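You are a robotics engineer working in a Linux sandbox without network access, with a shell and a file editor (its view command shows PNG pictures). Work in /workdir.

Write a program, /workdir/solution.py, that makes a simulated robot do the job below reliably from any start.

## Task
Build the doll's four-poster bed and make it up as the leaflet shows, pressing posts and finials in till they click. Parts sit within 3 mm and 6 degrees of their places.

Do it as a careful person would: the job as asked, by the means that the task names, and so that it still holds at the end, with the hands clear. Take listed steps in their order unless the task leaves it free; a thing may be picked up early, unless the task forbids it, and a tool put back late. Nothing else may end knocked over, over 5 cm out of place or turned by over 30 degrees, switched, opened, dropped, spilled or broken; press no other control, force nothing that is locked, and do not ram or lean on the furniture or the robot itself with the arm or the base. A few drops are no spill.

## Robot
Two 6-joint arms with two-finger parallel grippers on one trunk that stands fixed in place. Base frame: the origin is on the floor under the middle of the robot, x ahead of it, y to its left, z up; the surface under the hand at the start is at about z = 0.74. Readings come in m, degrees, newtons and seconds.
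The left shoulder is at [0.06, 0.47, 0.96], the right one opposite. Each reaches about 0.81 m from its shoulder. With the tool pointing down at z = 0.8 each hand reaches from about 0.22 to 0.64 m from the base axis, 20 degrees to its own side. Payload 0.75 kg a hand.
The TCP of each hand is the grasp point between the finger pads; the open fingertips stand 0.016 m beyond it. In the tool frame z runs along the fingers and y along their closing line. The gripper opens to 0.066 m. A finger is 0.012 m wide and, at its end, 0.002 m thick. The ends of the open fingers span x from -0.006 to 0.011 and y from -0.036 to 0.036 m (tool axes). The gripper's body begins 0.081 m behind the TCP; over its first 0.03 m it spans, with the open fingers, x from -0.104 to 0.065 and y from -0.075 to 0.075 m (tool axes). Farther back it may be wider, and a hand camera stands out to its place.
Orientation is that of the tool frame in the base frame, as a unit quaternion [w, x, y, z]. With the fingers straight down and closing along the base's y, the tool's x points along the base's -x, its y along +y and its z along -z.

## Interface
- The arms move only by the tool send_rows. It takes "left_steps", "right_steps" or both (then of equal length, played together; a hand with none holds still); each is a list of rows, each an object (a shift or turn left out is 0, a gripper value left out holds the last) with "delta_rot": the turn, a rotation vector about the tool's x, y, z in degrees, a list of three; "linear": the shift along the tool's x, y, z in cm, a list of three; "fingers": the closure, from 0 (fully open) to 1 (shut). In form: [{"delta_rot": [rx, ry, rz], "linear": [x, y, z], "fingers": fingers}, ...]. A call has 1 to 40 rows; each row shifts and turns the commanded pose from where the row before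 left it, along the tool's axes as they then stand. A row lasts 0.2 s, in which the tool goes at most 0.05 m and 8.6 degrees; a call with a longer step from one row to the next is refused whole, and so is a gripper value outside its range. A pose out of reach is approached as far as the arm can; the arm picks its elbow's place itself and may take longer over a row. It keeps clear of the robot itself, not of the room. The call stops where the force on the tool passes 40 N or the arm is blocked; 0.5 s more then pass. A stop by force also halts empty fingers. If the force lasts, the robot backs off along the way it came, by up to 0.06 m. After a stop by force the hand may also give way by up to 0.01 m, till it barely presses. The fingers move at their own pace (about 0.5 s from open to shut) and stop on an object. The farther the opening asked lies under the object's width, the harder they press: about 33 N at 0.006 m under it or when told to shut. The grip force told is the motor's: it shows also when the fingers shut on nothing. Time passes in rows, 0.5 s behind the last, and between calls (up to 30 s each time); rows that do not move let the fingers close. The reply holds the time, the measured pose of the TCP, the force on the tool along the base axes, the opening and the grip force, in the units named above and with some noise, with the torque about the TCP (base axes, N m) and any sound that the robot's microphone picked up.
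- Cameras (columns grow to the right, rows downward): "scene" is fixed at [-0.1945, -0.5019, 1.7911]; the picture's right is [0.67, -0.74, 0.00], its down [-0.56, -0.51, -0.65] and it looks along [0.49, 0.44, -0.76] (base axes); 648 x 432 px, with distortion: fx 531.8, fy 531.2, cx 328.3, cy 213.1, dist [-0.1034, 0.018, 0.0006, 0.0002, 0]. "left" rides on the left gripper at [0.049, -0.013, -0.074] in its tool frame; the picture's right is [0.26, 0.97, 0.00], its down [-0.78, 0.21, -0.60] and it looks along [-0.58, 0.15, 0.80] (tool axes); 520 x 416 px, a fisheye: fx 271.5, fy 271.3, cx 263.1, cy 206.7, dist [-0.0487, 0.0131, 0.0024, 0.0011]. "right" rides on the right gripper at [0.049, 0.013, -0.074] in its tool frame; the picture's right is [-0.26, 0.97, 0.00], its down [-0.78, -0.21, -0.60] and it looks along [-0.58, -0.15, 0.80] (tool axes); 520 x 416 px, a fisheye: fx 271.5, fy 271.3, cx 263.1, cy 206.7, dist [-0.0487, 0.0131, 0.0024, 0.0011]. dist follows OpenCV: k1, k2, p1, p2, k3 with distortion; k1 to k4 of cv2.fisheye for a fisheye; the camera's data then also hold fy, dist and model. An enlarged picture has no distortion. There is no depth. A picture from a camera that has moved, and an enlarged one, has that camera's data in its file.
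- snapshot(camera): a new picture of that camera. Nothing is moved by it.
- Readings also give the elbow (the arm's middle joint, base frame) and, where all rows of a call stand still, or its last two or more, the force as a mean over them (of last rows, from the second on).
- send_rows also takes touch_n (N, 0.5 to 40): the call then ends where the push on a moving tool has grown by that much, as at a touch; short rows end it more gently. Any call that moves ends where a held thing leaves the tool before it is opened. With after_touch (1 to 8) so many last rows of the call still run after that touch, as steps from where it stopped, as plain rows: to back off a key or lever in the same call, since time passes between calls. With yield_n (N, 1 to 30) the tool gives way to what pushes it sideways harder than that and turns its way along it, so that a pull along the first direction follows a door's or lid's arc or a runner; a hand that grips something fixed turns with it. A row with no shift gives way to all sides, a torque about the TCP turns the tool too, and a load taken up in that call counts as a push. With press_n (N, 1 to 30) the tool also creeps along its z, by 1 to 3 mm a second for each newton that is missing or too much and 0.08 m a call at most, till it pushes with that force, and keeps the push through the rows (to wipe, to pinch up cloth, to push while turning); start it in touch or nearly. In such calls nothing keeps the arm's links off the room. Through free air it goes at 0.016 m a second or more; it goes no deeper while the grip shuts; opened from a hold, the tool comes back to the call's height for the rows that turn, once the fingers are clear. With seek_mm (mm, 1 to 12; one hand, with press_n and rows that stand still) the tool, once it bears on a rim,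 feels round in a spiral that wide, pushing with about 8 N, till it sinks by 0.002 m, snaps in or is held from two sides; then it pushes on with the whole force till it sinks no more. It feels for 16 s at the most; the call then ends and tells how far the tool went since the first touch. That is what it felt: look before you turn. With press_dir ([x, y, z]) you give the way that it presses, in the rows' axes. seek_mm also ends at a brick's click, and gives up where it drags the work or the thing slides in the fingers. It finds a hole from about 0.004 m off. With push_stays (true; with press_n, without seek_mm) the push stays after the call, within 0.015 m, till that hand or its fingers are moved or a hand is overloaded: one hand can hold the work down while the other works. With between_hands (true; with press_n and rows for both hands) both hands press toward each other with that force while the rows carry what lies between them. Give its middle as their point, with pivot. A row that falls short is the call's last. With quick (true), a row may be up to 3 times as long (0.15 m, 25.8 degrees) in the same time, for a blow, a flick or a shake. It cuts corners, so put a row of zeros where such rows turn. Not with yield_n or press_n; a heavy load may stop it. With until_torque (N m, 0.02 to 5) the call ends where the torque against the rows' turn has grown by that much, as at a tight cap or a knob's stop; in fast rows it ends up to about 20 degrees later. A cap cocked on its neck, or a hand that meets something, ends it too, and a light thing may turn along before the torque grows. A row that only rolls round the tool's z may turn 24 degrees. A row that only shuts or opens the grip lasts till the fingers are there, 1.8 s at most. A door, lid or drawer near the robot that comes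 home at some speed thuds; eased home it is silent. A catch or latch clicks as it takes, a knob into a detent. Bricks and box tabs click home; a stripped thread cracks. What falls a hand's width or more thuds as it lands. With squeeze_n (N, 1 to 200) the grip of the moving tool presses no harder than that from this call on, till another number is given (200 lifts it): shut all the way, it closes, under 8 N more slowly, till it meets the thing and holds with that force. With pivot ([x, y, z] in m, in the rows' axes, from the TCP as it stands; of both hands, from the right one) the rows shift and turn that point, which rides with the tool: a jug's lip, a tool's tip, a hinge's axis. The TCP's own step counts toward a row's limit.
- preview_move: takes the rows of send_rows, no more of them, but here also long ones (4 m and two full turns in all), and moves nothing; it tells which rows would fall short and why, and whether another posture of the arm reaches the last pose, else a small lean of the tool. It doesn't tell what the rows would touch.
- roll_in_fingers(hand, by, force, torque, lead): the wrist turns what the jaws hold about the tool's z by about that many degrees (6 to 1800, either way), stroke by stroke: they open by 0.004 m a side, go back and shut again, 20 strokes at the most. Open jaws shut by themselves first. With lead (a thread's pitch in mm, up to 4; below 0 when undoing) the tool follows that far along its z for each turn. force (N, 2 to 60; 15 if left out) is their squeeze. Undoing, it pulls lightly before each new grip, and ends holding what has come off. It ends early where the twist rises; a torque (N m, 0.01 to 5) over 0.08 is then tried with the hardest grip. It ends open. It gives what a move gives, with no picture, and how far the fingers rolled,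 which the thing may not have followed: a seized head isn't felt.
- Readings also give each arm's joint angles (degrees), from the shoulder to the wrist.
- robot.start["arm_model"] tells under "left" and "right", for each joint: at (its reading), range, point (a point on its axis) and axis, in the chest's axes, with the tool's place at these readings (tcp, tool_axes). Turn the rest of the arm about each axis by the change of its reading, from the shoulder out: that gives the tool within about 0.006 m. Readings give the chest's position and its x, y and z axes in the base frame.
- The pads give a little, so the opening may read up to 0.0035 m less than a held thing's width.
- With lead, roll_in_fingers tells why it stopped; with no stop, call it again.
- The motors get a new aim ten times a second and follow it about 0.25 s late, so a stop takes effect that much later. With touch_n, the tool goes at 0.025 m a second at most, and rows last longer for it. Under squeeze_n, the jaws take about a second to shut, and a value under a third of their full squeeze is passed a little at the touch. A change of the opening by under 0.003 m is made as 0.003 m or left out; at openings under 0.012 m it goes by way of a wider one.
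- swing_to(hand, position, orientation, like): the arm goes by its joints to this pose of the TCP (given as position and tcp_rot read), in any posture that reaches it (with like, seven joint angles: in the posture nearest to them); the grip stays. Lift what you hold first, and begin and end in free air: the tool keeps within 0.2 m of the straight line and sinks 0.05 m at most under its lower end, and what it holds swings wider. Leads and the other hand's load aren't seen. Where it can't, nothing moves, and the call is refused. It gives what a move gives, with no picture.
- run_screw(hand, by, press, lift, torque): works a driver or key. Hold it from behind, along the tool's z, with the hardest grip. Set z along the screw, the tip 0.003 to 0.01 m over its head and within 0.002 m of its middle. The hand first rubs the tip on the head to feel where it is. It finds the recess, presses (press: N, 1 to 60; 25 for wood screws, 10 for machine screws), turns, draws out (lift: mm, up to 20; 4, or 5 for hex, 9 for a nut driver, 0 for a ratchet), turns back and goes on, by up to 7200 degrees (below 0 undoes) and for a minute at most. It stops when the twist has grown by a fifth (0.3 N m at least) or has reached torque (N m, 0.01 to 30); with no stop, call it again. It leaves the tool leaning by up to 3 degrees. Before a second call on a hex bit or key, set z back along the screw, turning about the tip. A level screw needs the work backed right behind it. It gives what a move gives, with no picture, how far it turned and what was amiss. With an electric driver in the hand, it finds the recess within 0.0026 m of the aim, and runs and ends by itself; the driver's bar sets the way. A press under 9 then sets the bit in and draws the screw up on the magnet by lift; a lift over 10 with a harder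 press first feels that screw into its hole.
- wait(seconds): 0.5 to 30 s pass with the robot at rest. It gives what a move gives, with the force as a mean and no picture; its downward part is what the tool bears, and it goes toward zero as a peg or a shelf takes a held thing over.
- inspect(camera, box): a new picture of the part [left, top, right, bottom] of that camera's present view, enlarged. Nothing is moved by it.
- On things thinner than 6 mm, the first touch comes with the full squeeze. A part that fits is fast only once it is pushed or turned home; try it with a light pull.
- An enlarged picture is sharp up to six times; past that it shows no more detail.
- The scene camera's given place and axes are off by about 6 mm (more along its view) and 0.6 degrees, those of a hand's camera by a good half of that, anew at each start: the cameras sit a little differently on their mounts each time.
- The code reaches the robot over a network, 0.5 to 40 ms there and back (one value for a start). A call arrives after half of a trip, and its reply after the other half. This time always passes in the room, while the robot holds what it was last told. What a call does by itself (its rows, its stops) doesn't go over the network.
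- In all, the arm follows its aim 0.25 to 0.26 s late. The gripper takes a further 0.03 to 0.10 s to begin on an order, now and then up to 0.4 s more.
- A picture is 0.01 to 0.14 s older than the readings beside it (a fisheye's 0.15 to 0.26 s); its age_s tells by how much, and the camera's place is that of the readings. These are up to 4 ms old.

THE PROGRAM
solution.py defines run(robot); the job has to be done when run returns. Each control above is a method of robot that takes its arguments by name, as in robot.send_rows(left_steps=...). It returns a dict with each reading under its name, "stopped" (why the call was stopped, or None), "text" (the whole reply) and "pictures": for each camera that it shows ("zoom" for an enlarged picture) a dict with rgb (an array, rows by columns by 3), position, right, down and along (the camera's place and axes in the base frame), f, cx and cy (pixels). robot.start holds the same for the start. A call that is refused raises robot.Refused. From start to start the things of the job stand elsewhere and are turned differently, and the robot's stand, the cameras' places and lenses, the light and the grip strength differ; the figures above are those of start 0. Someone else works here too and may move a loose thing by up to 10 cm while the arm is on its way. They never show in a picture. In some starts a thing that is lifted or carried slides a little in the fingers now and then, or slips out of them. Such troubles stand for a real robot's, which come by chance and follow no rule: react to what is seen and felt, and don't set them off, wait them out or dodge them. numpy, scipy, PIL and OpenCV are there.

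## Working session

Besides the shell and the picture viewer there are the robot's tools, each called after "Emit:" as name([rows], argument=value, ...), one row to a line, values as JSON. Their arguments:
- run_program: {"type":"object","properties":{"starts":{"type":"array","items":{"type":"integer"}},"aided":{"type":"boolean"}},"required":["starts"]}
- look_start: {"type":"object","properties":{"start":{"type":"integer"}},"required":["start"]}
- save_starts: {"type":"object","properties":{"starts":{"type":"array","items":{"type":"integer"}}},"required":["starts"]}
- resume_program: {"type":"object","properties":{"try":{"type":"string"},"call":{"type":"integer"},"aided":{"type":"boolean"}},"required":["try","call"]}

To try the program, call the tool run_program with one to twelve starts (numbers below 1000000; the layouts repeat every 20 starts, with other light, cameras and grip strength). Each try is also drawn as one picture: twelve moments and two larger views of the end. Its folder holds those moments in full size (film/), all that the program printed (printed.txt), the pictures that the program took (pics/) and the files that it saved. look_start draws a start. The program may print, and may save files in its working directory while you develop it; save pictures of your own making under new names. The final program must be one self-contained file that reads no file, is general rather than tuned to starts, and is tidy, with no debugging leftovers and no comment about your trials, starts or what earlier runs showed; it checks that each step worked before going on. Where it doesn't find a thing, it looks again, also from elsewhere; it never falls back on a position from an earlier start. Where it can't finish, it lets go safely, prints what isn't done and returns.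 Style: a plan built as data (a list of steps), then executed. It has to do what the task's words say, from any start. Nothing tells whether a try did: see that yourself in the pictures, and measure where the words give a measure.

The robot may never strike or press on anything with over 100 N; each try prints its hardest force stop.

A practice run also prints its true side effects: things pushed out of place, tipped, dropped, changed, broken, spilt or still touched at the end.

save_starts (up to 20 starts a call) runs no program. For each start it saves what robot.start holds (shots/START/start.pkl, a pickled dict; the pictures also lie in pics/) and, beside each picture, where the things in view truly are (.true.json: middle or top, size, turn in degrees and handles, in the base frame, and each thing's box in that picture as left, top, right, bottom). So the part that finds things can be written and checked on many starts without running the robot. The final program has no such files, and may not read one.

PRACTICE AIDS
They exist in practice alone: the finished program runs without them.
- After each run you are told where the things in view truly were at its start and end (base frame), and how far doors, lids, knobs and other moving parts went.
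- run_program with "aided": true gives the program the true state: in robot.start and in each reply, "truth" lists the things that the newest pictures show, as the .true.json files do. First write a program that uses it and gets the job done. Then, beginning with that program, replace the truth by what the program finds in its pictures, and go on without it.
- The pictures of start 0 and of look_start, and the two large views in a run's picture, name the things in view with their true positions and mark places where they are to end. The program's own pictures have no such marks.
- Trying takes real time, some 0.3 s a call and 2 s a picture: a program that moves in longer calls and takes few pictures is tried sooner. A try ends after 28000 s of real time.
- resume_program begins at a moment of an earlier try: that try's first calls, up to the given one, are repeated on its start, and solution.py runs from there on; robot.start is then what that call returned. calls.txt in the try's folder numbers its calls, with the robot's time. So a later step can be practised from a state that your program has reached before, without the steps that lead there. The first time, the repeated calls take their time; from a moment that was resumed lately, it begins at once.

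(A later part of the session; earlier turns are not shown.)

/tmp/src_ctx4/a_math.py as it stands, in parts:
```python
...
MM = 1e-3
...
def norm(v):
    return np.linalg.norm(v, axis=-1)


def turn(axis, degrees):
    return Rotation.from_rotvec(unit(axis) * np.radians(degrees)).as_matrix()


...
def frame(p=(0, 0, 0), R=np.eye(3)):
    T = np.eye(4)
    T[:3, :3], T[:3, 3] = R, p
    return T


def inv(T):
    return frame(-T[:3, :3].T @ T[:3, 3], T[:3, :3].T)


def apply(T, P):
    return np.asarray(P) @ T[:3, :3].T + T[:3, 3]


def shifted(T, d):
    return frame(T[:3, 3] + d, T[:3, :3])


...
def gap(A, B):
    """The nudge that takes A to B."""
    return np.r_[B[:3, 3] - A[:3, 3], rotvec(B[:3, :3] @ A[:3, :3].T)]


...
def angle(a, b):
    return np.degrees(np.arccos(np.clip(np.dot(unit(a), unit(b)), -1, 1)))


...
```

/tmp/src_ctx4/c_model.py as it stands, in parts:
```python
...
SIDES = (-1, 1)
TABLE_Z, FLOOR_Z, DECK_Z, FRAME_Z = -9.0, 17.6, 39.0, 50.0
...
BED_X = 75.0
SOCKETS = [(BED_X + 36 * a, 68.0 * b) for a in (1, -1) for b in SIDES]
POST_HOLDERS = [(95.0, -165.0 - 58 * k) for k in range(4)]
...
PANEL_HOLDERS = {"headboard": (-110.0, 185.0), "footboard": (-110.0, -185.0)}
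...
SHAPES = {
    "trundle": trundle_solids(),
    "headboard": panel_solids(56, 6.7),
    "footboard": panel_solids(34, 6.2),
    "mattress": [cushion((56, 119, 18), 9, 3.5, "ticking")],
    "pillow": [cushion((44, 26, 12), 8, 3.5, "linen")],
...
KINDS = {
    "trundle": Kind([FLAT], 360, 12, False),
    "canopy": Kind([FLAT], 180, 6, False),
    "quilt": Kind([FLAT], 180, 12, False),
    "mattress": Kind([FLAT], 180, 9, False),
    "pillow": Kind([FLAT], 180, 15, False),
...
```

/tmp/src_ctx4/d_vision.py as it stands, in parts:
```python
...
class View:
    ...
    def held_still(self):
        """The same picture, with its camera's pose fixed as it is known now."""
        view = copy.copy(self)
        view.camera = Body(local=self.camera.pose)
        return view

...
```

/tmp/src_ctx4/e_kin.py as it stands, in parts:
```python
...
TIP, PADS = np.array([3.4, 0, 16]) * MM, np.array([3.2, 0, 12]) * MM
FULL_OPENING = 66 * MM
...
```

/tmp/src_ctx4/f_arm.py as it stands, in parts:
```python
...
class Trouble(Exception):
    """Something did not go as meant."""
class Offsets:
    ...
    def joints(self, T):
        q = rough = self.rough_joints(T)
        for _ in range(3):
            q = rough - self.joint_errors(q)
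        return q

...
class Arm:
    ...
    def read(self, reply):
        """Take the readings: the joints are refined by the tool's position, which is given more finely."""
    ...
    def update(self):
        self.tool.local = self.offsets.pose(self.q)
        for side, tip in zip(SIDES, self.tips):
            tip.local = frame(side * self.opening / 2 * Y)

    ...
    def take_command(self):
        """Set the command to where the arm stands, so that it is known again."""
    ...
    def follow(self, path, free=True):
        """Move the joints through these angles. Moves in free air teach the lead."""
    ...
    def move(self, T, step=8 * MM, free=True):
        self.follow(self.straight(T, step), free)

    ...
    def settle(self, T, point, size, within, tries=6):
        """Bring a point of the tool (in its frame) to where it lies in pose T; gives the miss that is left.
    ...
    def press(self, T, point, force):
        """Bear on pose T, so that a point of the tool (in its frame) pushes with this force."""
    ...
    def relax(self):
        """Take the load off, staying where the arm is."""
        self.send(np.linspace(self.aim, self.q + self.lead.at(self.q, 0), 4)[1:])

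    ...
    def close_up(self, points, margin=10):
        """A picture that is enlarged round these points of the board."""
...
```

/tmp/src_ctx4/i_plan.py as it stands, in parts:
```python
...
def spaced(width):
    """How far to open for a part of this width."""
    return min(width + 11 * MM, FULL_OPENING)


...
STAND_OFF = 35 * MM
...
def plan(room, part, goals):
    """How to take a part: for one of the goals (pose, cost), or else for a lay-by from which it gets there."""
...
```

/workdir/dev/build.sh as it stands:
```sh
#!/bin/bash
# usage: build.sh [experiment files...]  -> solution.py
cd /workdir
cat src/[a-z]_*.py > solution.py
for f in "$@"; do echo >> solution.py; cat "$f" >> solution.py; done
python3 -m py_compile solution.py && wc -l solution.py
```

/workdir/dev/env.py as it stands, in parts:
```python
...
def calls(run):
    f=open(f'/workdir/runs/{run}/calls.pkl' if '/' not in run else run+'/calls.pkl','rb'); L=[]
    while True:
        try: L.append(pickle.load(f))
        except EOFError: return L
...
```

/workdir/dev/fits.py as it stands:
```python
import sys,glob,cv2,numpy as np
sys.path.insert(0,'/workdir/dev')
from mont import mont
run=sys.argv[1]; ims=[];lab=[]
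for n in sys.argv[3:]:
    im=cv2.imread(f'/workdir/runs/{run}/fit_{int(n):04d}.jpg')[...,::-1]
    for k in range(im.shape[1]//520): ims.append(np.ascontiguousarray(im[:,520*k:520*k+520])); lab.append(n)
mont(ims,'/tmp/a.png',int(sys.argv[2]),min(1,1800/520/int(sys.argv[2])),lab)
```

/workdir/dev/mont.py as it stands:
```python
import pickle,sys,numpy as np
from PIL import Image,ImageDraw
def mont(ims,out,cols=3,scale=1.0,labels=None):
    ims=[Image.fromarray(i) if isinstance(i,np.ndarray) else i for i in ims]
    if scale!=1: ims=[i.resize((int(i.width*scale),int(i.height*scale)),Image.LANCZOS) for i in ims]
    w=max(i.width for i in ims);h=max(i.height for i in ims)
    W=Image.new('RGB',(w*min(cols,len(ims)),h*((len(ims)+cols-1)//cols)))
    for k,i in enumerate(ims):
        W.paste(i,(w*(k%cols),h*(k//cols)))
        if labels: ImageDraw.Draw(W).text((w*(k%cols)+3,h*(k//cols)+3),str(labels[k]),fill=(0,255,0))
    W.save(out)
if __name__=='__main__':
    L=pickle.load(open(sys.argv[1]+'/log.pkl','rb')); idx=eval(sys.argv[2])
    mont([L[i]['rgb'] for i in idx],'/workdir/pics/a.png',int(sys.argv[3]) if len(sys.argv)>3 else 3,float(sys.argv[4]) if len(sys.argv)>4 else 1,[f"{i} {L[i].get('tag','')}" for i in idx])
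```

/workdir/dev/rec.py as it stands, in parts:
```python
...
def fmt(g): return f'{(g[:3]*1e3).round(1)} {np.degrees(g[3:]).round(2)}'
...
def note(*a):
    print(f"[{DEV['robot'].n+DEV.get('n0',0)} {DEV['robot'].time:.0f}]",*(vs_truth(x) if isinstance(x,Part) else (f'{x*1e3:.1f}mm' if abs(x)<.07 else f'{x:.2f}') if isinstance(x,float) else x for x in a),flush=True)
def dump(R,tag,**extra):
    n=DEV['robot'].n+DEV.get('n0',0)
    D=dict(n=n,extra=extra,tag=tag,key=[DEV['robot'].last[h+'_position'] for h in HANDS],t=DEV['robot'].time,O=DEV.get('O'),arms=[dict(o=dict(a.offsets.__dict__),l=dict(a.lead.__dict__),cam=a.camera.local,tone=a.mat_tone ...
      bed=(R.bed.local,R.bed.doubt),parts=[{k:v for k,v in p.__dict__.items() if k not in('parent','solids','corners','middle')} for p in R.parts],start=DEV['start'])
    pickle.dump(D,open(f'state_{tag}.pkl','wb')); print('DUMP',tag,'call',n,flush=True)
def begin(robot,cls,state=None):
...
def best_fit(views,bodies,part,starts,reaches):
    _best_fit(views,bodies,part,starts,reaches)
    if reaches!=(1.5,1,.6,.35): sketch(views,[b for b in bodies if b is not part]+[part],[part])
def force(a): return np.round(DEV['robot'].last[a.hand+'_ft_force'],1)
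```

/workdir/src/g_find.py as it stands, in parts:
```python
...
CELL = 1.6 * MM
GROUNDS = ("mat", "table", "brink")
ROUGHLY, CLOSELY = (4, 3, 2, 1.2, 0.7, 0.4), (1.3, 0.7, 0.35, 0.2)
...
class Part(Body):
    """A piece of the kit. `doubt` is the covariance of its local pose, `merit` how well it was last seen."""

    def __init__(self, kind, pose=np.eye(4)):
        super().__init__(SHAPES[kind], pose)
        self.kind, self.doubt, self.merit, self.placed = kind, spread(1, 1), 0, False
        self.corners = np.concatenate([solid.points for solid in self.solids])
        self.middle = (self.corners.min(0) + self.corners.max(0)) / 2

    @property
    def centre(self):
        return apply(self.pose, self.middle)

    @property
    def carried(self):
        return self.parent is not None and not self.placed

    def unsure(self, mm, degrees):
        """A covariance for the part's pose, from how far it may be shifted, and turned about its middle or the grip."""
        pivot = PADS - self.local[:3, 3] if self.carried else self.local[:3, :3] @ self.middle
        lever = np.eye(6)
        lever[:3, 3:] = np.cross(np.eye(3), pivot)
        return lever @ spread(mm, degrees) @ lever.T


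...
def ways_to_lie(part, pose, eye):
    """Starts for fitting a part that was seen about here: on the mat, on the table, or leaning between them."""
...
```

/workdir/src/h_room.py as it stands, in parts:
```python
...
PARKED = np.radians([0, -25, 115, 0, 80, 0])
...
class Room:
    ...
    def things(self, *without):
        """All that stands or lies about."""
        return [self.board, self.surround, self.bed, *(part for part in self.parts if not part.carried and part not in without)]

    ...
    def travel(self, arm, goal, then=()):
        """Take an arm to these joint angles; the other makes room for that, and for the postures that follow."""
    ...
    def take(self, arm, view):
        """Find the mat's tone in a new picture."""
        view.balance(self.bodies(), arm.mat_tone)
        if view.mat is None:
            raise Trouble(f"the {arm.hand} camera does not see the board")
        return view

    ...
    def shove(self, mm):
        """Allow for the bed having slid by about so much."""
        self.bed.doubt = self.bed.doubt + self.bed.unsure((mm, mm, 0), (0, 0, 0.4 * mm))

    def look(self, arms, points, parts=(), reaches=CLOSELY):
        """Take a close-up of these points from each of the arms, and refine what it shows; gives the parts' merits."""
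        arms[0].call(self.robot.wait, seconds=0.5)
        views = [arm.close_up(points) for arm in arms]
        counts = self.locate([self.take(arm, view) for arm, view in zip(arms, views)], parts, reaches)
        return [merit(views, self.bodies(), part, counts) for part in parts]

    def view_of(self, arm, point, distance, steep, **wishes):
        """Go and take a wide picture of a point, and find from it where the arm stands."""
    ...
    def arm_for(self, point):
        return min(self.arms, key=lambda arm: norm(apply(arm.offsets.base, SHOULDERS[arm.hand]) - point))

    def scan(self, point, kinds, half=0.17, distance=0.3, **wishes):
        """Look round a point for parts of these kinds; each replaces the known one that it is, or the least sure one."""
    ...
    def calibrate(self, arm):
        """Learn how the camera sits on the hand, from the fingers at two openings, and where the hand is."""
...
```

```bash
cd /workdir; cat > src/j_work.py <<'E'


# ---------------------------------------------------------------- taking and leaving parts
AWAY = frame([0, 0, -1])
TILES = [np.array([x, y * side, 0]) for side in (1, -1) for x, y in [(0.09, 0.12), (-0.1, 0.1), (-0.1, 0.32), (0.09, 0.32)]]
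LOOSE = ("trundle", "canopy", "quilt", "mattress", "pillow", "finial")
SOFT, GENTLY, FIRMLY = ("mattress", "quilt", "pillow"), 6, 200
SEEN = 0.35


def at(x, y, z, yaw=0):
    return frame(np.array([x, y, z]) * MM, turn(Z, yaw))


def levelled(part):
    """The part's pose, laid as it would rest on the mat."""
    rest = KINDS[part.kind].rests[0]
    axis = 0 if abs(rest[2, 2]) > 0.5 else 2
    yaw = np.degrees(np.arctan2(part.pose[1, axis], part.pose[0, axis]))
    return frame(part.centre * [1, 1, 0], turn(Z, yaw)) @ shifted(rest, -apply(rest, part.middle) * [1, 1, 0])


class Hands(Room):
    def survey(self):
        """Get to know the arms and the cameras, and look over the whole board."""
        for arm in self.arms:
            arm.offsets.base = frame([-0.5, 0, -0.75])
            arm.update()
            arm.take_command()
            arm.follow([PARKED])
        self.parts = [Part("post", at(x, y, 0)) for x, y in POST_HOLDERS]
        self.parts += [Part(kind, at(x, y, 0)) for kind, (x, y) in PANEL_HOLDERS.items()]
        for part in self.parts:
            part.merit = 1
        self.parts += [Part(kind, AWAY) for kind in LOOSE + ("finial",) * 3]
        for arm in self.arms:
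            self.calibrate(arm)
            for tile in TILES:
                if tile[1] * arm.side > 0:
                    self.scan(tile, LOOSE)
            self.travel(arm, PARKED)

    def examine(self, part):
        """Look at a part that lies or stands free, from two sides, and find just how it lies."""
        arm, centre, marks, views = self.arm_for(part.centre), part.centre, part.marks, []
        for _ in range(2):
            across = (centre - views[0].origin) * [1, 1, 0] * 2 if views else None
            self.view_of(arm, centre, 0.16 + 0.7 * norm(marks - centre).max(), 48, marks=marks, across=across)
            views.append(self.take(arm, arm.close_up(marks, 25)).held_still())
        starts = [(part.pose, (3, 3, 1), 3, 1)]
        if centre[2] < 12 * MM:
            starts += ways_to_lie(part, levelled(part), views[0].origin)[-4:]
        best_fit(views, self.things(), part, starts, (2, 1.2, 0.6, 0.3))
        part.doubt = part.doubt + part.unsure(0.7, 0.5)
        note("examined", float(part.merit), part)

    def find(self, part):
        """Make sure of a part: where it was last seen, else round there, else all over the board and from other sides."""
        last = [part.centre * [1, 1, 0]] if part.merit else []
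        spots = [(spot, bearing) for bearing in (None, Y, -Y) for spot in last + sorted(TILES, key=lambda tile: norm(tile - part.centre))]
        while True:
            if part.merit:
                self.examine(part)
                if part.merit > SEEN:
                    return
                part.local, part.merit = AWAY, 0
            if not spots:
                raise Trouble(f"the {part.kind} is nowhere to be seen")
            spot, bearing = spots.pop(0)
            self.scan(spot, [part.kind], bearing=bearing)

    def take_up(self, part, way):
        arm, grip = way.arm, inv(way.start) @ way.take
        part.local = way.start
        arm.grip(spaced(way.width))
        self.travel(arm, arm.offsets.joints(way.take @ frame(-STAND_OFF * Z)), [arm.offsets.joints(way.take)])
        around = apply(way.take, PADS) + 0.03 * np.r_[np.eye(3), -np.eye(3)]
        for back, marks in ((14 * MM, np.r_[around, part.marks]), (0, around)):
            seen, = self.look([arm], marks, [part])
            note("seen", seen, part)
            if seen < 0.7 * SEEN:
                raise Trouble(f"the {part.kind} is no longer where it was")
            arm.move(part.pose @ grip @ frame(-back * Z))
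        miss = arm.settle(part.pose @ grip, TIP, 0.02, 1.0 * MM, tries=3)
        arm.grip(0, GENTLY if part.kind in SOFT else FIRMLY)
        note("gripped", miss, arm.opening, way.width)
        if not -5 * MM < arm.opening - way.width < 3 * MM:
            raise Trouble(f"the {part.kind} is not in the fingers")
        part.local, part.parent, arm.held = inv(arm.pose) @ part.pose, arm.tool, part
        part.local = shifted(part.local, -apply(part.local @ grip, PADS)[1] * Y)
        arm.move(shifted(arm.pose, 25 * MM * Z), free=False)
        self.look_in_hand([arm], part.marks)

    def look_in_hand(self, arms, marks):
        """See how the part lies in the first arm's fingers, where it may have slid."""
        part = arms[0].held
        part.doubt = part.unsure((1.5, 0.4, 1.5), (3, 6, 1.5))
        seen, = self.look(arms, marks, [part], ROUGHLY[1:])
        note("in hand", seen, part, self.bed)
        if seen < 0.7 * SEEN:
            raise Trouble(f"the {part.kind} has slid in the fingers")

    def hover(self, arm, pose, then):
        """Carry the held part to this pose, on its way to that one."""
        tool = inv(arm.held.local)
        self.travel(arm, arm.offsets.joints(pose @ tool), [arm.offsets.joints(then @ tool)])

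    def bring(self, arm, pose, step=4 * MM):
        """Move the held part straight to this pose; it may touch things on the way."""
        arm.move(pose @ inv(arm.held.local), step, free=False)
        note("brought", fmt(gap(pose, arm.held.pose)), force(arm))

    def watch(self, arm, marks, across=None):
        """Bring the other arm's camera to see these points from another side."""
        centre = marks.mean(0)
        across = (centre - arm.camera.pose[:3, 3]) * [1, 1, 0] if across is None else across
        self.view_of(arm.other, centre, 0.16 + 0.7 * norm(marks - centre).max(), 35, marks=marks, across=across)

    def let_go(self, arm):
        part = arm.held
        part.local, part.parent, arm.held = part.pose, None, None
        arm.grip(min(arm.opening + 9 * MM, FULL_OPENING))
        part.doubt = part.unsure(2, 3)

    def back_off(self, arm):
        arm.move(arm.pose @ frame(-STAND_OFF * Z), free=False)

    def set_down(self, arm, pose):
        self.hover(arm, shifted(pose, 15 * MM * Z), pose)
        self.look_in_hand([arm], arm.held.marks)
        self.bring(arm, shifted(pose, -0.5 * MM * Z))
        self.let_go(arm)
        self.back_off(arm)

    def fetch(self, part, place):
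        """Take up a part so that it can go to this place on the bed; gives the arm and the pose that it is to take there."""
        for _ in range(3):
            self.find(part)
            way, final = plan(self, part, endings(part.kind, self.bed.pose @ place))
            note("plan", way.arm.hand, float(way.cost), final, round(angle(way.take[:3, 2], -Z)), round(angle(way.leave[:3, 2], -Z)))
            ending = inv(self.bed.pose) @ way.goal
            self.take_up(part, way)
            if final:
                return way.arm, ending
            self.set_down(way.arm, way.goal)
        raise Trouble(f"the {part.kind} cannot be taken the right way")


def endings(kind, place):
    """The poses in which a part may be left at its place, with their costs; a soft one may still lean on its near edge."""
    if kind not in SOFT:
        return [(pose, 0) for pose in alike(kind, place)]
    edge = apply(place, SHAPES[kind][0].points[:, 0].min() * X)
    return [(frame(edge + MM * Z, turn(place[:3, 1], -tilt)) @ shifted(pose, -edge), tilt / 10)
            for pose in alike(kind, place) for tilt in range(0, 21, 4)]
E
cat > src/k_job.py <<'E'


# ---------------------------------------------------------------- the job
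class Job(Hands):
    def on_bed(self, place, above=0.0):
        return shifted(self.bed.pose @ place, above * Z)

    def align(self, arm, place, above, marks, size, within):
        """Hold the part's origin so far above its place, as both cameras see it; a turn counts as the shift at this size."""
        part, weights = arm.held, np.array([1, 1, 0.4, size, size, size])
        for _ in range(4):
            arm.settle(self.on_bed(place, above) @ inv(part.local), part.local[:3, 3], size, 0.7 * within)
            before = inv(self.bed.pose) @ part.pose
            part.doubt = part.doubt + part.unsure(0.3, 0.5)
            seen, = self.look([arm, arm.other], marks, [part])
            after = inv(self.bed.pose) @ part.pose
            note("align", seen, fmt(gap(self.on_bed(place, above), part.pose)), "changed", fmt(gap(before, after)), part, self.bed)
            if norm(weights * gap(before, after)) < within:
                return

    def approach(self, arm, place, above, marks):
        """Carry the held part to a little over its place, and have the other camera look on."""
        self.hover(arm, self.on_bed(place, above + 12 * MM), self.on_bed(place))
        self.watch(arm, marks)
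        self.look_in_hand([arm, arm.other], np.r_[marks, marks + 12 * MM * Z])

    def enter(self, arm, place, depth, marks, size, within):
        """Lower the held part into an opening that is so deep, lifting and aiming anew where it lands on the rim."""
        part = arm.held
        self.approach(arm, place, depth, marks)
        self.bring(arm, self.on_bed(place, depth + 3 * MM))
        for attempt in range(10):
            if attempt % 2 == 0:
                self.align(arm, place, depth + 2 * MM, marks, size, within)
            miss = arm.settle(self.on_bed(place, depth + 1.5 * MM) @ inv(part.local), part.local[:3, 3], size, within)
            note("settled", miss, fmt(gap(self.on_bed(place, depth), part.pose)))
            self.bring(arm, self.on_bed(place, depth - 5.5 * MM), 2 * MM)
            self.shove(0.5)
            if (part.pose[2, 3] - self.on_bed(place, depth)[2, 3]) < -3 * MM:
                part.doubt = part.doubt + part.unsure(1, 2)
                seen, = self.look([arm, arm.other], marks, [part])
                note("entered?", seen, fmt(gap(self.on_bed(place, depth), part.pose)), part, self.bed)
                if (part.pose[2, 3] - self.on_bed(place, depth)[2, 3]) < -2.5 * MM:
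                    return
            self.bring(arm, self.on_bed(place, depth + 2.5 * MM))
        raise Trouble(f"the {part.kind} does not go in")

    def seat(self, arm, place):
        """Take a part that has entered straight on down."""
        part = arm.held
        self.bring(arm, shifted(part.pose, (self.on_bed(place)[2, 3] - part.pose[2, 3] - 1.5 * MM) * Z), 3 * MM)

    def slide_in(self, arm, place):
        """Put the trundle on the plate before the bed, and push it under with the fingertips."""
        part, before, begun = arm.held, shifted(place, -74 * MM * X), shifted(place, -56 * MM * X)
        self.hover(arm, self.on_bed(before, 12 * MM), self.on_bed(place))
        self.look_in_hand([arm], np.r_[part.marks, apply(self.on_bed(place), part.corners)])
        self.bring(arm, self.on_bed(before, 3 * MM))
        arm.settle(self.on_bed(before, 2.5 * MM) @ inv(part.local), part.local[:3, 3], 0.05, 1.2 * MM, 3)
        self.bring(arm, self.on_bed(begun, 0.5 * MM))
        self.let_go(arm)
        arm.grip(0.04)
        stance = inv(self.on_bed(place)) @ shifted(arm.pose, self.on_bed(place)[:3, 3] - part.pose[:3, 3] + 4 * MM * Z)
        tips = apply(stance, np.concatenate([apply(tip.local, tip.solids[0].wire) for tip in arm.tips]))
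        front = part.solids[0].points
        stance = shifted(stance, (front[:, 0].min() - tips[tips[:, 2] < front[:, 2].max(), 0].max()) * X)
        for short in (56, 25, 5, 0):
            stop = shifted(place, -short * MM * X)
            arm.move(self.on_bed(stop) @ stance, 5 * MM, free=False)
            part.local, part.doubt = self.on_bed(stop), part.unsure((2, 2, 0.1), (0.1, 0.1, 2))
            self.shove(1)
            seen, = self.look([arm], part.marks, [part], ROUGHLY[2:])
            note("pushed", short, seen, fmt(gap(self.on_bed(stop) @ stance, arm.pose)), fmt(gap(self.on_bed(stop), part.pose)), part, self.bed)
            stance = shifted(stance, (inv(part.pose) @ arm.pose)[0, 3] * X - stance[0, 3] * X) if short == 5 else stance
        self.back_off(arm)

    def slot_in(self, arm, place):
        marks = apply(self.on_bed(place), np.array([(0, 30 * a, z) for a in SIDES for z in (11, 30)]) * MM)
        self.enter(arm, place, SLOT_Z * MM - place[2, 3], marks, 0.027, 0.45 * MM)
        self.seat(arm, place)
        arm.relax()
        self.let_go(arm)
        self.back_off(arm)

    def lay_on(self, arm, place):
        part, marks = arm.held, apply(self.on_bed(place), arm.held.corners)[::len(arm.held.corners) // 12]
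        above = 10 * MM if part.kind == "mattress" else 3 * MM
        self.approach(arm, place, above, marks)
        self.align(arm, place, above, marks, 0.03, 1.0 * MM)
        arm.settle(self.on_bed(place, above) @ inv(part.local), part.local[:3, 3], 0.03, 0.8 * MM)
        self.bring(arm, self.on_bed(place))
        self.let_go(arm)
        self.back_off(arm)

    def press_in(self, arm, place):
        part = arm.held
        depth = SPIGOTS[part.kind]
        marks = apply(self.on_bed(place), np.array([(9 * a, 9 * b, z) for a in SIDES for b in SIDES for z in (depth / MM, 35)]) * MM)
        self.enter(arm, place, depth, marks, 0.015, 0.7 * MM)
        arm.clicked = False
        self.seat(arm, place)
        seated = shifted(arm.pose, (self.on_bed(place)[2, 3] - part.pose[2, 3]) * Z)
        for newtons in (5, 9, 14, 20, 27, 34):
            if not arm.clicked:
                arm.press(seated, part.local[:3, 3], -newtons * Z)
                note("pressed", newtons, fmt(gap(seated, arm.pose)), force(arm), part)
        arm.relax()
        self.let_go(arm)
        self.back_off(arm)
        if not arm.clicked:
            raise Trouble(f"the {part.kind} did not click")

    def fit_over(self, arm, place):
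        marks = apply(self.on_bed(place), np.array([(x - BED_X, y, z) for x, y in SOCKETS for z in (-5, 25)]) * MM)
        self.enter(arm, place, 8 * MM, marks, 0.07, 0.9 * MM)
        self.seat(arm, place)
        arm.relax()
        self.let_go(arm)
        self.back_off(arm)

    def misfit(self, part, place):
        """How far a part is from its place, in mm and degrees."""
        goal = self.on_bed(place)
        turned_by = min(np.degrees(norm(gap(pose, part.pose)[3:])) for pose in alike(part.kind, goal))
        if part.kind in SPIGOTS:
            turned_by = angle(part.pose[:3, 2], goal[:3, 2])
        return norm(part.centre - apply(goal, part.middle)) / MM, turned_by

    def check(self, arm, part, place):
        """Make sure that a part which was let go sits in its place."""
        self.shove(1)
        part.local = min(alike(part.kind, self.on_bed(place)), key=lambda pose: norm(gap(pose, part.pose)[3:]))
        part.doubt = part.unsure(2, 3)
        seen, = self.look([arm, arm.other], part.marks, [part], ROUGHLY[2:])
        off, turned_by = self.misfit(part, place)
        note("check", seen, round(off, 1), round(turned_by, 1), part, self.bed)
        if seen < 0.7 * SEEN or off > 2.3 or turned_by > 4.5:
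            raise Trouble(f"the {part.kind} does not sit right")
        part.local, part.parent, part.placed, part.merit = inv(self.bed.pose) @ part.pose, self.bed, True, 1

    def do(self, step):
        part = max((part for part in self.parts if part.kind == step.kind and not part.placed), key=lambda part: part.merit)
        arm, ending = self.fetch(part, step.place)
        step.how(self, arm, ending)
        self.check(arm, part, step.place)


SPIGOTS = {"post": 11.5 * MM, "finial": 7.2 * MM}
Step = collections.namedtuple("Step", "kind place how")
PLAN = [
    Step("trundle", at(63.4, 0, FLOOR_Z), Job.slide_in),
    Step("headboard", at(BED_X, 68, 38, 90), Job.slot_in),
    Step("footboard", at(BED_X, -68, 38, 90), Job.slot_in),
    Step("mattress", at(BED_X, 0, DECK_Z), Job.lay_on),
    Step("pillow", at(BED_X, 44.3, 57), Job.lay_on),
    Step("quilt", at(BED_X, -16.3, 57), Job.lay_on),
    *(Step("post", at(x, y, 38.5), Job.press_in) for x, y in SOCKETS),
    Step("canopy", at(BED_X, 0, 148), Job.fit_over),
    *(Step("finial", at(x, y, 157.8), Job.press_in) for x, y in SOCKETS),
]
E
python3 - <<'E'
def sub(f,a,b,n=1):
    s=open(f).read(); assert s.count(a)>=1,(f,a); open(f,'w').write(s.replace(a,b) if n==0 else s.replace(a,b,n))
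sub('/workdir/src/g_find.py','''    @property
    def carried''','''    @property
    def marks(self):
        """A dozen points that span the part."""
        return apply(self.pose, self.corners[np.unique((self.corners @ SPAN.T).argmax(0))])

    @property
    def carried''')
sub('/workdir/src/g_find.py','''GROUNDS = ''','''SPAN = np.array([way for way in itertools.product((-1, 0, 1), repeat=3) if np.abs(way).sum() == 2])
GROUNDS = ''')
sub('/workdir/src/k_job.py','part, marks = arm.held, apply(self.on_bed(place), arm.held.corners)[::len(arm.held.corners) // 12]','part, marks = arm.held, Part(arm.held.kind, self.on_bed(place)).marks')
E
cat > dev/x4.py <<'E'
STOP=int('__STOP__') if '__STOP__'.isdigit() else 99
def run(robot):
    R=begin(robot,Job)
    if not R.parts: R.survey(); dump(R,'survey')
    done=sum(p.placed for p in R.parts)
    for k,step in enumerate(PLAN):
        if done<=k<STOP: R.do(step); dump(R,f'{k+1:02d}_{step.kind}')
E
cat > dev/b.sh <<'E'
#!/bin/bash
# usage: b.sh [stop step] -> dev build
cd /workdir; sed "s/__STOP__/${1:-99}/g" dev/x4.py > /tmp/x.py; dev/build.sh dev/rec.py /tmp/x.py
E
chmod +x dev/b.sh; dev/b.sh
```

```text
1893 solution.py
```

Emit:
resume_program(try="023_start41", call=36, aided=true)

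```text
start 41: the program crashed; ended at 494 s after 276 calls; force stops 0; side effects: bed head is still touched; picture: runs/025_start41/film.png
truly, at the start (base frame, m): linen trundle middle [0.334, 0.065, 0.758], turned 4.0 degrees; headboard middle [0.34, 0.205, 0.777], turned -90.0 degrees; footboard middle [0.34, -0.165, 0.766], turned -90.0 degrees; striped mattress middle [0.449, 0.213, 0.758], turned -5.0 degrees; patchwork quilt middle [0.573, 0.326, 0.753], turned -23.0 degrees; bed pillow middle [0.283, 0.302, 0.753], turned -65.0 degrees; canopy frame middle [0.44, -0.21, 0.757], turned -90.0 degrees; bed post middle [0.545, -0.145, 0.808], turned -90.0 degrees; bed post middle [0.545, -0.203, 0.808], turned -90.0 degrees; bed post middle [0.545, -0.261, 0.808], turned -90.0 degrees; bed post middle [0.545, -0.319, 0.808], turned -90.0 degrees; brass finial middle [0.56, 0.161, 0.755], turned 71.0 degrees; brass finial middle [0.278, 0.154, 0.746], turned 175.0 degrees; brass finial middle [0.367, -0.296, 0.755], turned 178.0 degrees; brass finial middle [0.363, -0.258, 0.755], turned -26.0 degrees; grey project board middle [0.45, 0.02, 0.751], turned -90.0 degrees
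truly, at the end (base frame, m): linen trundle middle [0.51, 0.034, 0.776], turned -88.0 degrees; headboard middle [0.521, 0.111, 0.826], turned -179.0 degrees; footboard middle [0.524, -0.034, 0.804], turned 2.0 degrees; striped mattress middle [0.522, 0.036, 0.797], turned 93.0 degrees; patchwork quilt middle [0.573, 0.327, 0.753], turned -23.0 degrees; bed pillow middle [0.52, 0.074, 0.812], turned 92.0 degrees; canopy frame middle [0.44, -0.21, 0.757], turned -90.0 degrees; bed post middle [0.545, -0.144, 0.808], turned -90.0 degrees; bed post middle [0.545, -0.202, 0.808], turned -90.0 degrees; bed post middle [0.545, -0.26, 0.808], turned -90.0 degrees; bed post middle [0.545, -0.318, 0.808], turned -90.0 degrees; brass finial middle [0.561, 0.161, 0.755], turned -17.0 degrees; brass finial middle [0.278, 0.154, 0.746], turned 175.0 degrees; bed frame middle [0.5, 0.034, 0.774], turned -88.0 degrees; grey project board middle [0.45, 0.02, 0.751], turned -90.0 degrees; bed leaflet middle [0.748, -0.027, 0.873], turned -90.0 degrees
] yaw-179.5 tilt0.3 (true [75  1 48] 181 0) bed@[54.8  0.1 25. ] yaw0.1 tilt0.0 (true [55  0 25] 0 0)
DUMP 04_mattress call 248
[254 417] examined 0.64 pillow@[-167.2  282.     4.7] yaw28.7 tilt21.6 (true [-167  282    4] 25 21)
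[254 417] plan left 1.17 True 26 30
[259 430] seen 0.78 pillow@[-167.1  282.1    4.4] yaw-151.7 tilt21.5 (true [-167  282    4] 25 21)
[262 433] seen 0.63 pillow@[-167.1  282.1    4.3] yaw-151.7 tilt21.3 (true [-167  282    4] 25 21)
[264 436] gripped 0.8mm 42.8mm 44.0mm
[267 438] in hand 0.65 pillow@[-168.   283.3   30.6] yaw-152.0 tilt21.1 (true [-168  283   30] 25 21) bed@[54.8  0.1 25. ] yaw0.1 tilt0.0
[273 455] in hand 0.80 pillow@[79.9 44.4 83.3] yaw-0.4 tilt1.9 (true [80 45 83] 180 1) bed@[54.9  0.1 25. ] yaw0.2 tilt0.0 (true [55  0 25] 0 0)
[282 464] align 0.61 [ 0.5 -3.3  3.6] [-0.14 -0.49  0.01] changed [ 0.7 -0.9  0.1] [ 0.07 -0.07 -0.08] pillow@[75.8 41.7 70.6] yaw0.3 tilt0.5 (true [76 43 70] 181 3) bed@[54.5  0.6 25. ] yaw0.3 tilt0.0 (true [54  2 25] 0 0)
[291 472] align 0.63 [ 0.2 -3.7  3.4] [-0.22 -0.52 -0.04] changed [ 0.5 -1.  -0. ] [ 0.05 -0.03  0.  ] pillow@[75.2 41.9 70.4] yaw0.3 tilt0.6 (true [75 43 70] 181 3) bed@[54.3  1.1 25. ] yaw0.3 tilt0.0 (true [54  3 25] 0 0)
[300 481] align 0.67 [-0.7 -3.3  3.3] [-0.25 -0.65 -0.21] changed [ 0.7 -0.2  0.6] [-0.14 -0.07 -0.11] pillow@[74.1 42.4 70.3] yaw0.2 tilt0.7 (true [73 44 70] 181 3) bed@[54.1  1.2 25. ] yaw0.4 tilt0.0 (true [53  4 25] 1 0)
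[307 490] brought [-0.8 -3.2  5.2] [-0.45 -0.12  0.01] [-4.9 -0.9 14.2]
  [272 491.6] left hand out of reach, approached as far as the arm can: row 1 (row 1: the arm can't take that pose from this posture; short by 0.0 m and 3.0 degrees)
[312 494] check 0.30 3.70 4.20 pillow@[72.1 47.3 66.3] yaw0.1 tilt4.1 (true [70 54 63] 182 0) bed@[52.   1.1 25. ] yaw0.9 tilt0.0 (true [50 14 25] 2 0)
Traceback (most recent call last):
  File "solution.py", line 1893, in run
    if done<=k<STOP: R.do(step); dump(R,f'{k+1:02d}_{step.kind}')
                     ~~~~^^^^^^
  File "solution.py", line 1793, in do
    self.check(arm, part, step.place)
    ~~~~~~~~~~^^^^^^^^^^^^^^^^^^^^^^^
  File "solution.py", line 1786, in check
    raise Trouble(f"the {part.kind} does not sit right")
<run_path>.Trouble: the pillow does not sit right
```

```bash
cd /workdir; cut -c1-250 runs/025_start41/printed.txt | head -75
```

```text
resuming /workdir/runs/023_start41/state_survey.pkl 0.0
[43 92] examined 0.74 trundle@[-116.1   44.4    9.3] yaw94.4 tilt0.1 (true [-116   45    9] 94 0)
[43 92] plan right 2.09 True 30 30
[48 107] seen 0.56 trundle@[-116.3   44.5    9.3] yaw94.4 tilt0.1 (true [-116   45    9] 94 0)
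[51 110] seen 0.53 trundle@[-116.3   44.4    9.4] yaw94.4 tilt0.1 (true [-116   45    9] 94 0)
[53 112] gripped 0.7mm 7.7mm 10.0mm
[56 115] in hand 0.42 trundle@[-117.2   44.    32.3] yaw94.9 tilt1.3 (true [-117   44   32] 95 0) bed@[54.1 -0.  25. ] yaw-0.0 tilt0.0
[60 130] in hand 0.63 trundle@[-11.2  -0.5  38.5] yaw-0.3 tilt1.4 (true [-11   0  38] 0 1) bed@[54.1 -0.  25. ] yaw-0.0 tilt0.0
[61 132] brought [-1.1  0.2 -1.1] [0.15 0.37 0.08] [0.  0.6 1.5]
[63 135] brought [-4.4  1.6  0.5] [0.11 0.2  0.11] [-5.1 -6.3  2.2]
[68 139] pushed 56 0.52 [-0.7 -0.1 -0.5] [-0.21 -0.06  0.03] [0.7 0.3 0. ] [-0.    0.01  0.07] trundle@[ 8.2  0.1 26.4] yaw0.1 tilt0.0 (true [ 9  1 27] 0 0) bed@[54.1 -0.1 25. ] yaw0.1 tilt0.0
[71 142] pushed 25 0.65 [0.2 0.3 0.1] [-0.08  0.28  0.02] [1.6 0.4 0. ] [-0.    0.01  0.07] trundle@[39.9  0.5 26.4] yaw0.1 tilt0.0 (true [41  1 27] 0 0) bed@[53.9  0.  25. ] yaw0.0 tilt0.0
[74 146] pushed 5 0.57 [-0.2  0.3 -0.1] [0.13 0.11 0.01] [1.2 0.1 0. ] [0.   0.01 0.08] trundle@[59.2  0.1 26.4] yaw0.1 tilt0.0 (true [60  1 27] 0 0) bed@[53.6 -0.1 25. ] yaw0.0 tilt0.0
[77 148] pushed 0 0.57 [-0.4 -1.   0.4] [0.14 0.08 0.04] [-0.4 -0.1 -0. ] [0.   0.01 0.08] trundle@[63.6 -0.4 26.4] yaw0.0 tilt0.0 (true [64  0 27] 0 0) bed@[54.5 -0.3 25. ] yaw-0.0 tilt0.0 (true [54  0 25] 0 0)
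[81 152] check 0.64 0.50 2.00 trundle@[63.4 -0.1 26.3] yaw-0.0 tilt2.0 (true [64  0 27] 0 0) bed@[54.6 -0.2 25. ] yaw-0.1 tilt0.0
DUMP 01_trundle call 81
[87 164] examined 0.76 headboard@[-110.8  184.9   29. ] yaw0.3 tilt0.9 (true [-110  185   28] 0 0)
[87 164] plan left 0.26 True 15 15
[92 179] seen 0.85 headboard@[-110.5  184.9   29.2] yaw-180.0 tilt0.7 (true [-110  185   28] 0 0)
[95 182] seen 0.81 headboard@[-110.4  184.9   29.3] yaw180.0 tilt0.6 (true [-110  185   28] 0 0)
[97 185] gripped 0.9mm 3.1mm 4.0mm
[100 187] in hand 0.85 headboard@[-111.8  187.1   53.7] yaw-179.7 tilt1.1 (true [-111  187   52] 1 0) bed@[54.6 -0.2 25. ] yaw-0.1 tilt0.0
[106 203] in hand 0.70 headboard@[75.3 70.7 85.7] yaw90.4 tilt0.5 (true [75 71 85] -90 0) bed@[54.2 -0.3 25. ] yaw-0.1 tilt0.0 (true [54  0 25] 0 0)
[107 206] brought [ 2.  -1.   4.2] [-0.59 -0.67 -0.09] [-0.6  1.6  0.3]
[116 212] align 0.66 [ 0.7 -1.5  2.1] [-0.09 -0.78 -0.25] changed [ 0.9 -0.9  0.1] [ 0.06 -0.24 -0.24] headboard@[75.4 66.3 81.3] yaw89.7 tilt0.8 (true [75 67 80] 270 1) bed@[54.  -0.3 25. ] yaw-0.0 tilt0.0 (true [54  0 25] 0 0)
[125 221] align 0.64 [ 0.2 -0.3  0.7] [ 0.18 -0.81  0.12] changed [-0.4  0.3 -0.1] [ 0.13 -0.02  0.06] headboard@[75.1 67.4 79.8] yaw90.1 tilt0.8 (true [75 68 79] -90 1) bed@[54.2 -0.2 25. ] yaw-0.0 tilt0.0 (true [54  0 25] 0 0)
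[134 229] align 0.65 [ 1.  -0.4  0. ] [ 0.38 -0.93 -0.05] changed [ 0.1 -0.1  0.4] [ 0.01 -0.02 -0.  ] headboard@[75.8 67.2 79.2] yaw89.9 tilt1.0 (true [76 68 78] -90 1) bed@[54.2 -0.2 25. ] yaw-0.0 tilt0.0 (true [54  0 25] 0 0)
[140 236] settled 0.7mm [-0.3  0.5  0.9] [ 0.44 -0.81  0.19]
[141 238] brought [-0.1 -0.7  1.2] [-0.17 -0.07 -0.03] [-2.4  2.3  0.4]
[144 239] entered? 0.68 [ 0.  -2.6 -4.6] [-2.08 -0.36  0.05] headboard@[75.  66.3 72.6] yaw90.0 tilt2.1 (true [75 68 72] 270 0) bed@[54.1 -0.2 25. ] yaw-0.0 tilt0.0 (true [54  0 25] 0 0)
[145 242] brought [0.7 0.1 2.1] [-0.07 -0.15 -0.19] [-0.3 -1.3  5.6]
[151 247] check 0.82 1.00 0.30 headboard@[75.5 67.4 66.8] yaw89.9 tilt0.3 (true [76 68 66] 270 0) bed@[54.1 -0.3 25. ] yaw0.0 tilt0.0 (true [54  0 25] 0 0)
DUMP 02_headboard call 151
[157 258] examined 0.88 footboard@[-110.  -185.2   17.7] yaw0.3 tilt0.6 (true [-110 -185   17] 0 0)
[157 258] plan right 0.45 True 30 30
[161 267] seen 0.73 footboard@[-110.  -185.2   17.8] yaw0.0 tilt0.4 (true [-110 -185   17] 0 0)
[164 270] seen 0.65 footboard@[-110.  -185.2   17.9] yaw0.0 tilt0.4 (true [-110 -185   17] 0 0)
[167 273] gripped 0.5mm 3.1mm 4.0mm
[170 276] in hand 0.78 footboard@[-109.5 -183.9   43.3] yaw-0.2 tilt3.3 (true [-109 -184   43] 0 1) bed@[54.1 -0.2 25. ] yaw0.0 tilt0.0 (true [54  0 25] 0 0)
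[178 302] in hand 0.82 footboard@[ 76.6 -70.4  75.7] yaw90.2 tilt3.1 (true [ 77 -70  75] 90 4) bed@[54.2 -0.1 25. ] yaw-0.0 tilt0.0 (true [54  0 25] 0 0)
[179 305] brought [ 0.2  0.8 -0. ] [0.24 0.11 0.28] [ 3.6  3.1 -1.3]
[188 312] align 0.65 [-0.1  0.5 -1.5] [ 0.33 -0.82  0.33] changed [ 0.1 -0.1 -0.2] [-0.08 -0.68 -0.19] footboard@[ 74.9 -67.8  66.7] yaw90.3 tilt0.9 (true [ 75 -68  66] 91 1) bed@[54.2 -0.2 25. ] yaw-0.0 tilt0.0 (true [54  0 25] 0 0)
[191 316] settled 0.4mm [ 0.1 -0.2  2. ] [ 0.29 -0.55  0.21]
[192 318] brought [0.6 0.1 1.8] [ 0.09 -0.11 -0.14] [-3.9 -4.2  0.4]
[195 319] entered? 0.72 [ 1.  -0.  -3.7] [ 0.03 -0.19 -0.2 ] footboard@[ 76.1 -68.4  62.5] yaw89.8 tilt0.2 (true [ 76 -68  62] 90 1) bed@[54.1 -0.3 25. ] yaw0.0 tilt0.0 (true [54  0 25] 0 0)
[196 322] brought [0.9 1.1 2.6] [ 0.31 -0.35 -0.15] [0.8 1.  2. ]
[202 327] check 0.79 0.90 0.50 footboard@[ 76.8 -67.9  55.6] yaw90.1 tilt0.5 (true [ 77 -68  55] 90 0) bed@[55.   0.3 25. ] yaw0.3 tilt0.0 (true [55  0 25] 0 0)
DUMP 03_footboard call 202
[208 338] examined 0.73 mattress@[ -0.6 192.9  10.1] yaw85.2 tilt0.1 (true [ -1 193   9] 85 0)
[208 338] plan left 3.13 True 21 20
[212 349] seen 0.81 mattress@[ -0.8 193.1   9.9] yaw85.2 tilt0.3 (true [ -1 193   9] 85 0)
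[215 352] seen 0.77 mattress@[ -0.8 193.2   9.9] yaw85.1 tilt0.3 (true [ -1 193   9] 85 0)
[218 356] gripped 0.7mm 56.2mm 56.0mm
[221 358] in hand 0.66 mattress@[ -2.  192.7  35.1] yaw84.7 tilt1.6 (true [ -2 193  33] 85 0) bed@[55.   0.2 25. ] yaw0.3 tilt0.0 (true [55  0 25] 0 0)
[228 383] in hand 0.52 mattress@[74.6  1.2 75.7] yaw-178.8 tilt9.5 (true [75  1 75] 181 9) bed@[54.9  0.1 25. ] yaw0.2 tilt0.0 (true [55  0 25] 0 0)
[237 393] align 0.43 [-1.4  0.8 -2.7] [-0.53  0.14 -0.27] changed [ 0.1 -0.2 -0.2] [ 0.33  0.08 -0.17] mattress@[73.   1.3 60.2] yaw-180.0 tilt7.9 (true [73  1 59] 180 8) bed@[54.9  0.3 25. ] yaw0.2 tilt0.0 (true [55  0 25] 0 0)
[243 402] brought [ 0.5 -0.3  0.5] [-0.08 -0.    0.35] [0.4 0.  0.9]
[248 405] check 0.66 0.90 0.50 mattress@[75.8  0.3 48.8] yaw-179.5 tilt0.3 (true [75  1 48] 181 0) bed@[54.8  0.1 25. ] yaw0.1 tilt0.0 (true [55  0 25] 0 0)
DUMP 04_mattress call 248
[254 417] examined 0.64 pillow@[-167.2  282.     4.7] yaw28.7 tilt21.6 (true [-167  282    4] 25 21)
[254 417] plan left 1.17 True 26 30
[259 430] seen 0.78 pillow@[-167.1  282.1    4.4] yaw-151.7 tilt21.5 (true [-167  282    4] 25 21)
[262 433] seen 0.63 pillow@[-167.1  282.1    4.3] yaw-151.7 tilt21.3 (true [-167  282    4] 25 21)
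[264 436] gripped 0.8mm 42.8mm 44.0mm
[267 438] in hand 0.65 pillow@[-168.   283.3   30.6] yaw-152.0 tilt21.1 (true [-168  283   30] 25 21) bed@[54.8  0.1 25. ] yaw0.1 tilt0.0
[273 455] in hand 0.80 pillow@[79.9 44.4 83.3] yaw-0.4 tilt1.9 (true [80 45 83] 180 1) bed@[54.9  0.1 25. ] yaw0.2 tilt0.0 (true [55  0 25] 0 0)
[282 464] align 0.61 [ 0.5 -3.3  3.6] [-0.14 -0.49  0.01] changed [ 0.7 -0.9  0.1] [ 0.07 -0.07 -0.08] pillow@[75.8 41.7 70.6] yaw0.3 tilt0.5 (true [76 43 70] 181 3) bed@[54.5  0.6 25. ] yaw0.3 tilt0.0 (true [54  2 25] 0 0)
[291 472] align 0.63 [ 0.2 -3.7  3.4] [-0.22 -0.52 -0.04] changed [ 0.5 -1.  -0. ] [ 0.05 -0.03  0.  ] pillow@[75.2 41.9 70.4] yaw0.3 tilt0.6 (true [75 43 70] 181 3) bed@[54.3  1.1 25. ] yaw0.3 tilt0.0 (true [54  3 25] 0 0)
[300 481] align 0.67 [-0.7 -3.3  3.3] [-0.25 -0.65 -0.21] changed [ 0.7 -0.2  0.6] [-0.14 -0.07 -0.11] pillow@[74.1 42.4 70.3] yaw0.2 tilt0.7 (true [73 44 70] 181 3) bed@[54.1  1.2 25. ] yaw0.4 tilt0.0 (true [53  4 25] 1 0)
[307 490] brought [-0.8 -3.2  5.2] [-0.45 -0.12  0.01] [-4.9 -0.9 14.2]
  [272 491.6] left hand out of reach, approached as far as the arm can: row 1 (row 1: the arm can't take that pose from this posture; short by 0.0 m and 3.0 degrees)
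[312 494] check 0.30 3.70 4.20 pillow@[72.1 47.3 66.3] yaw0.1 tilt4.1 (true [70 54 63] 182 0) bed@[52.   1.1 25. ] yaw0.9 tilt0.0 (true [50 14 25] 2 0)
Traceback (most recent call last):
```

View /workdir/runs/025_start41/film.png

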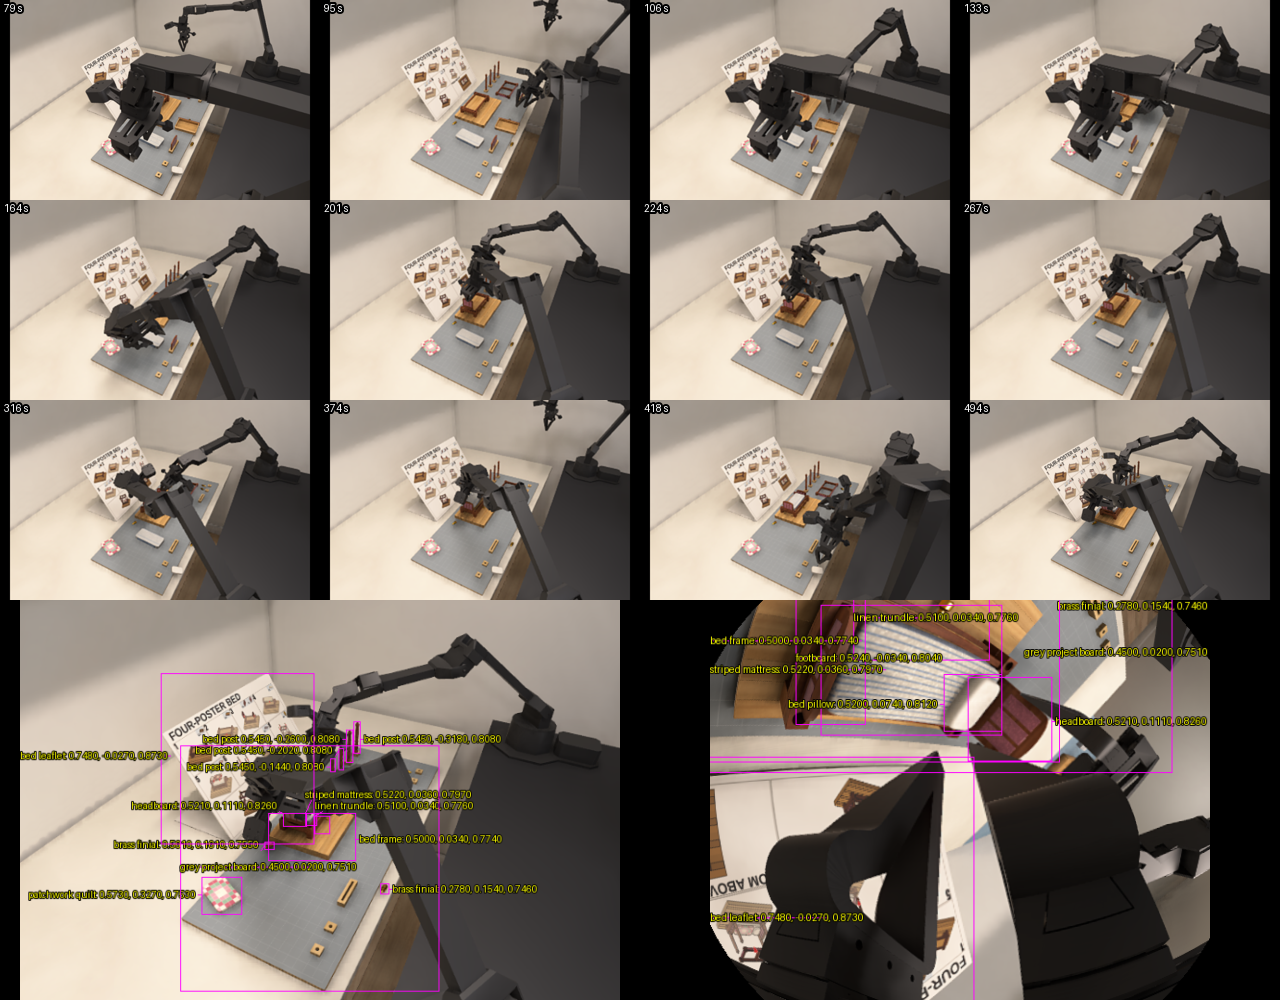

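```bash
cd /workdir; python3 dev/fits.py 025_start41 4 273 282 312 237; python3 - <<'E'
exec(open('/workdir/dev/env.py').read())
L=calls('025_start41')
for k in range(266,275):
    n,a,r=L[k]
    print(k+36,n,r.get('left_joint angles'),r.get('left_width'),len(a.get('left_steps',[])))
E
```

```text
302 send_rows [32.5, 48.8, 0.0, 63.5, 33.5, 52.3, 103.6] 0.0429 2
303 send_rows [32.4, 48.7, 0.0, 63.7, 34.0, 52.1, 102.9] 0.0429 2
304 send_rows [32.7, 48.5, 0.0, 63.8, 32.4, 52.0, 104.3] 0.043 2
305 send_rows [32.4, 48.6, 0.0, 63.8, 33.6, 52.2, 103.3] 0.0429 2
306 send_rows [32.3, 48.7, 0.0, 63.8, 33.9, 52.2, 103.2] 0.0428 2
307 send_rows [32.3, 48.9, 0.0, 63.6, 34.3, 52.2, 103.2] 0.043 3
308 send_rows [32.3, 48.9, 0.0, 63.6, 34.3, 52.3, 103.2] 0.0519 1
309 send_rows [28.9, 44.2, 0.0, 70.8, 35.8, 52.8, 98.0] 0.0524 6
310 wait [28.9, 44.2, 0.0, 70.8, 35.8, 52.8, 98.0] 0.0524 0
```

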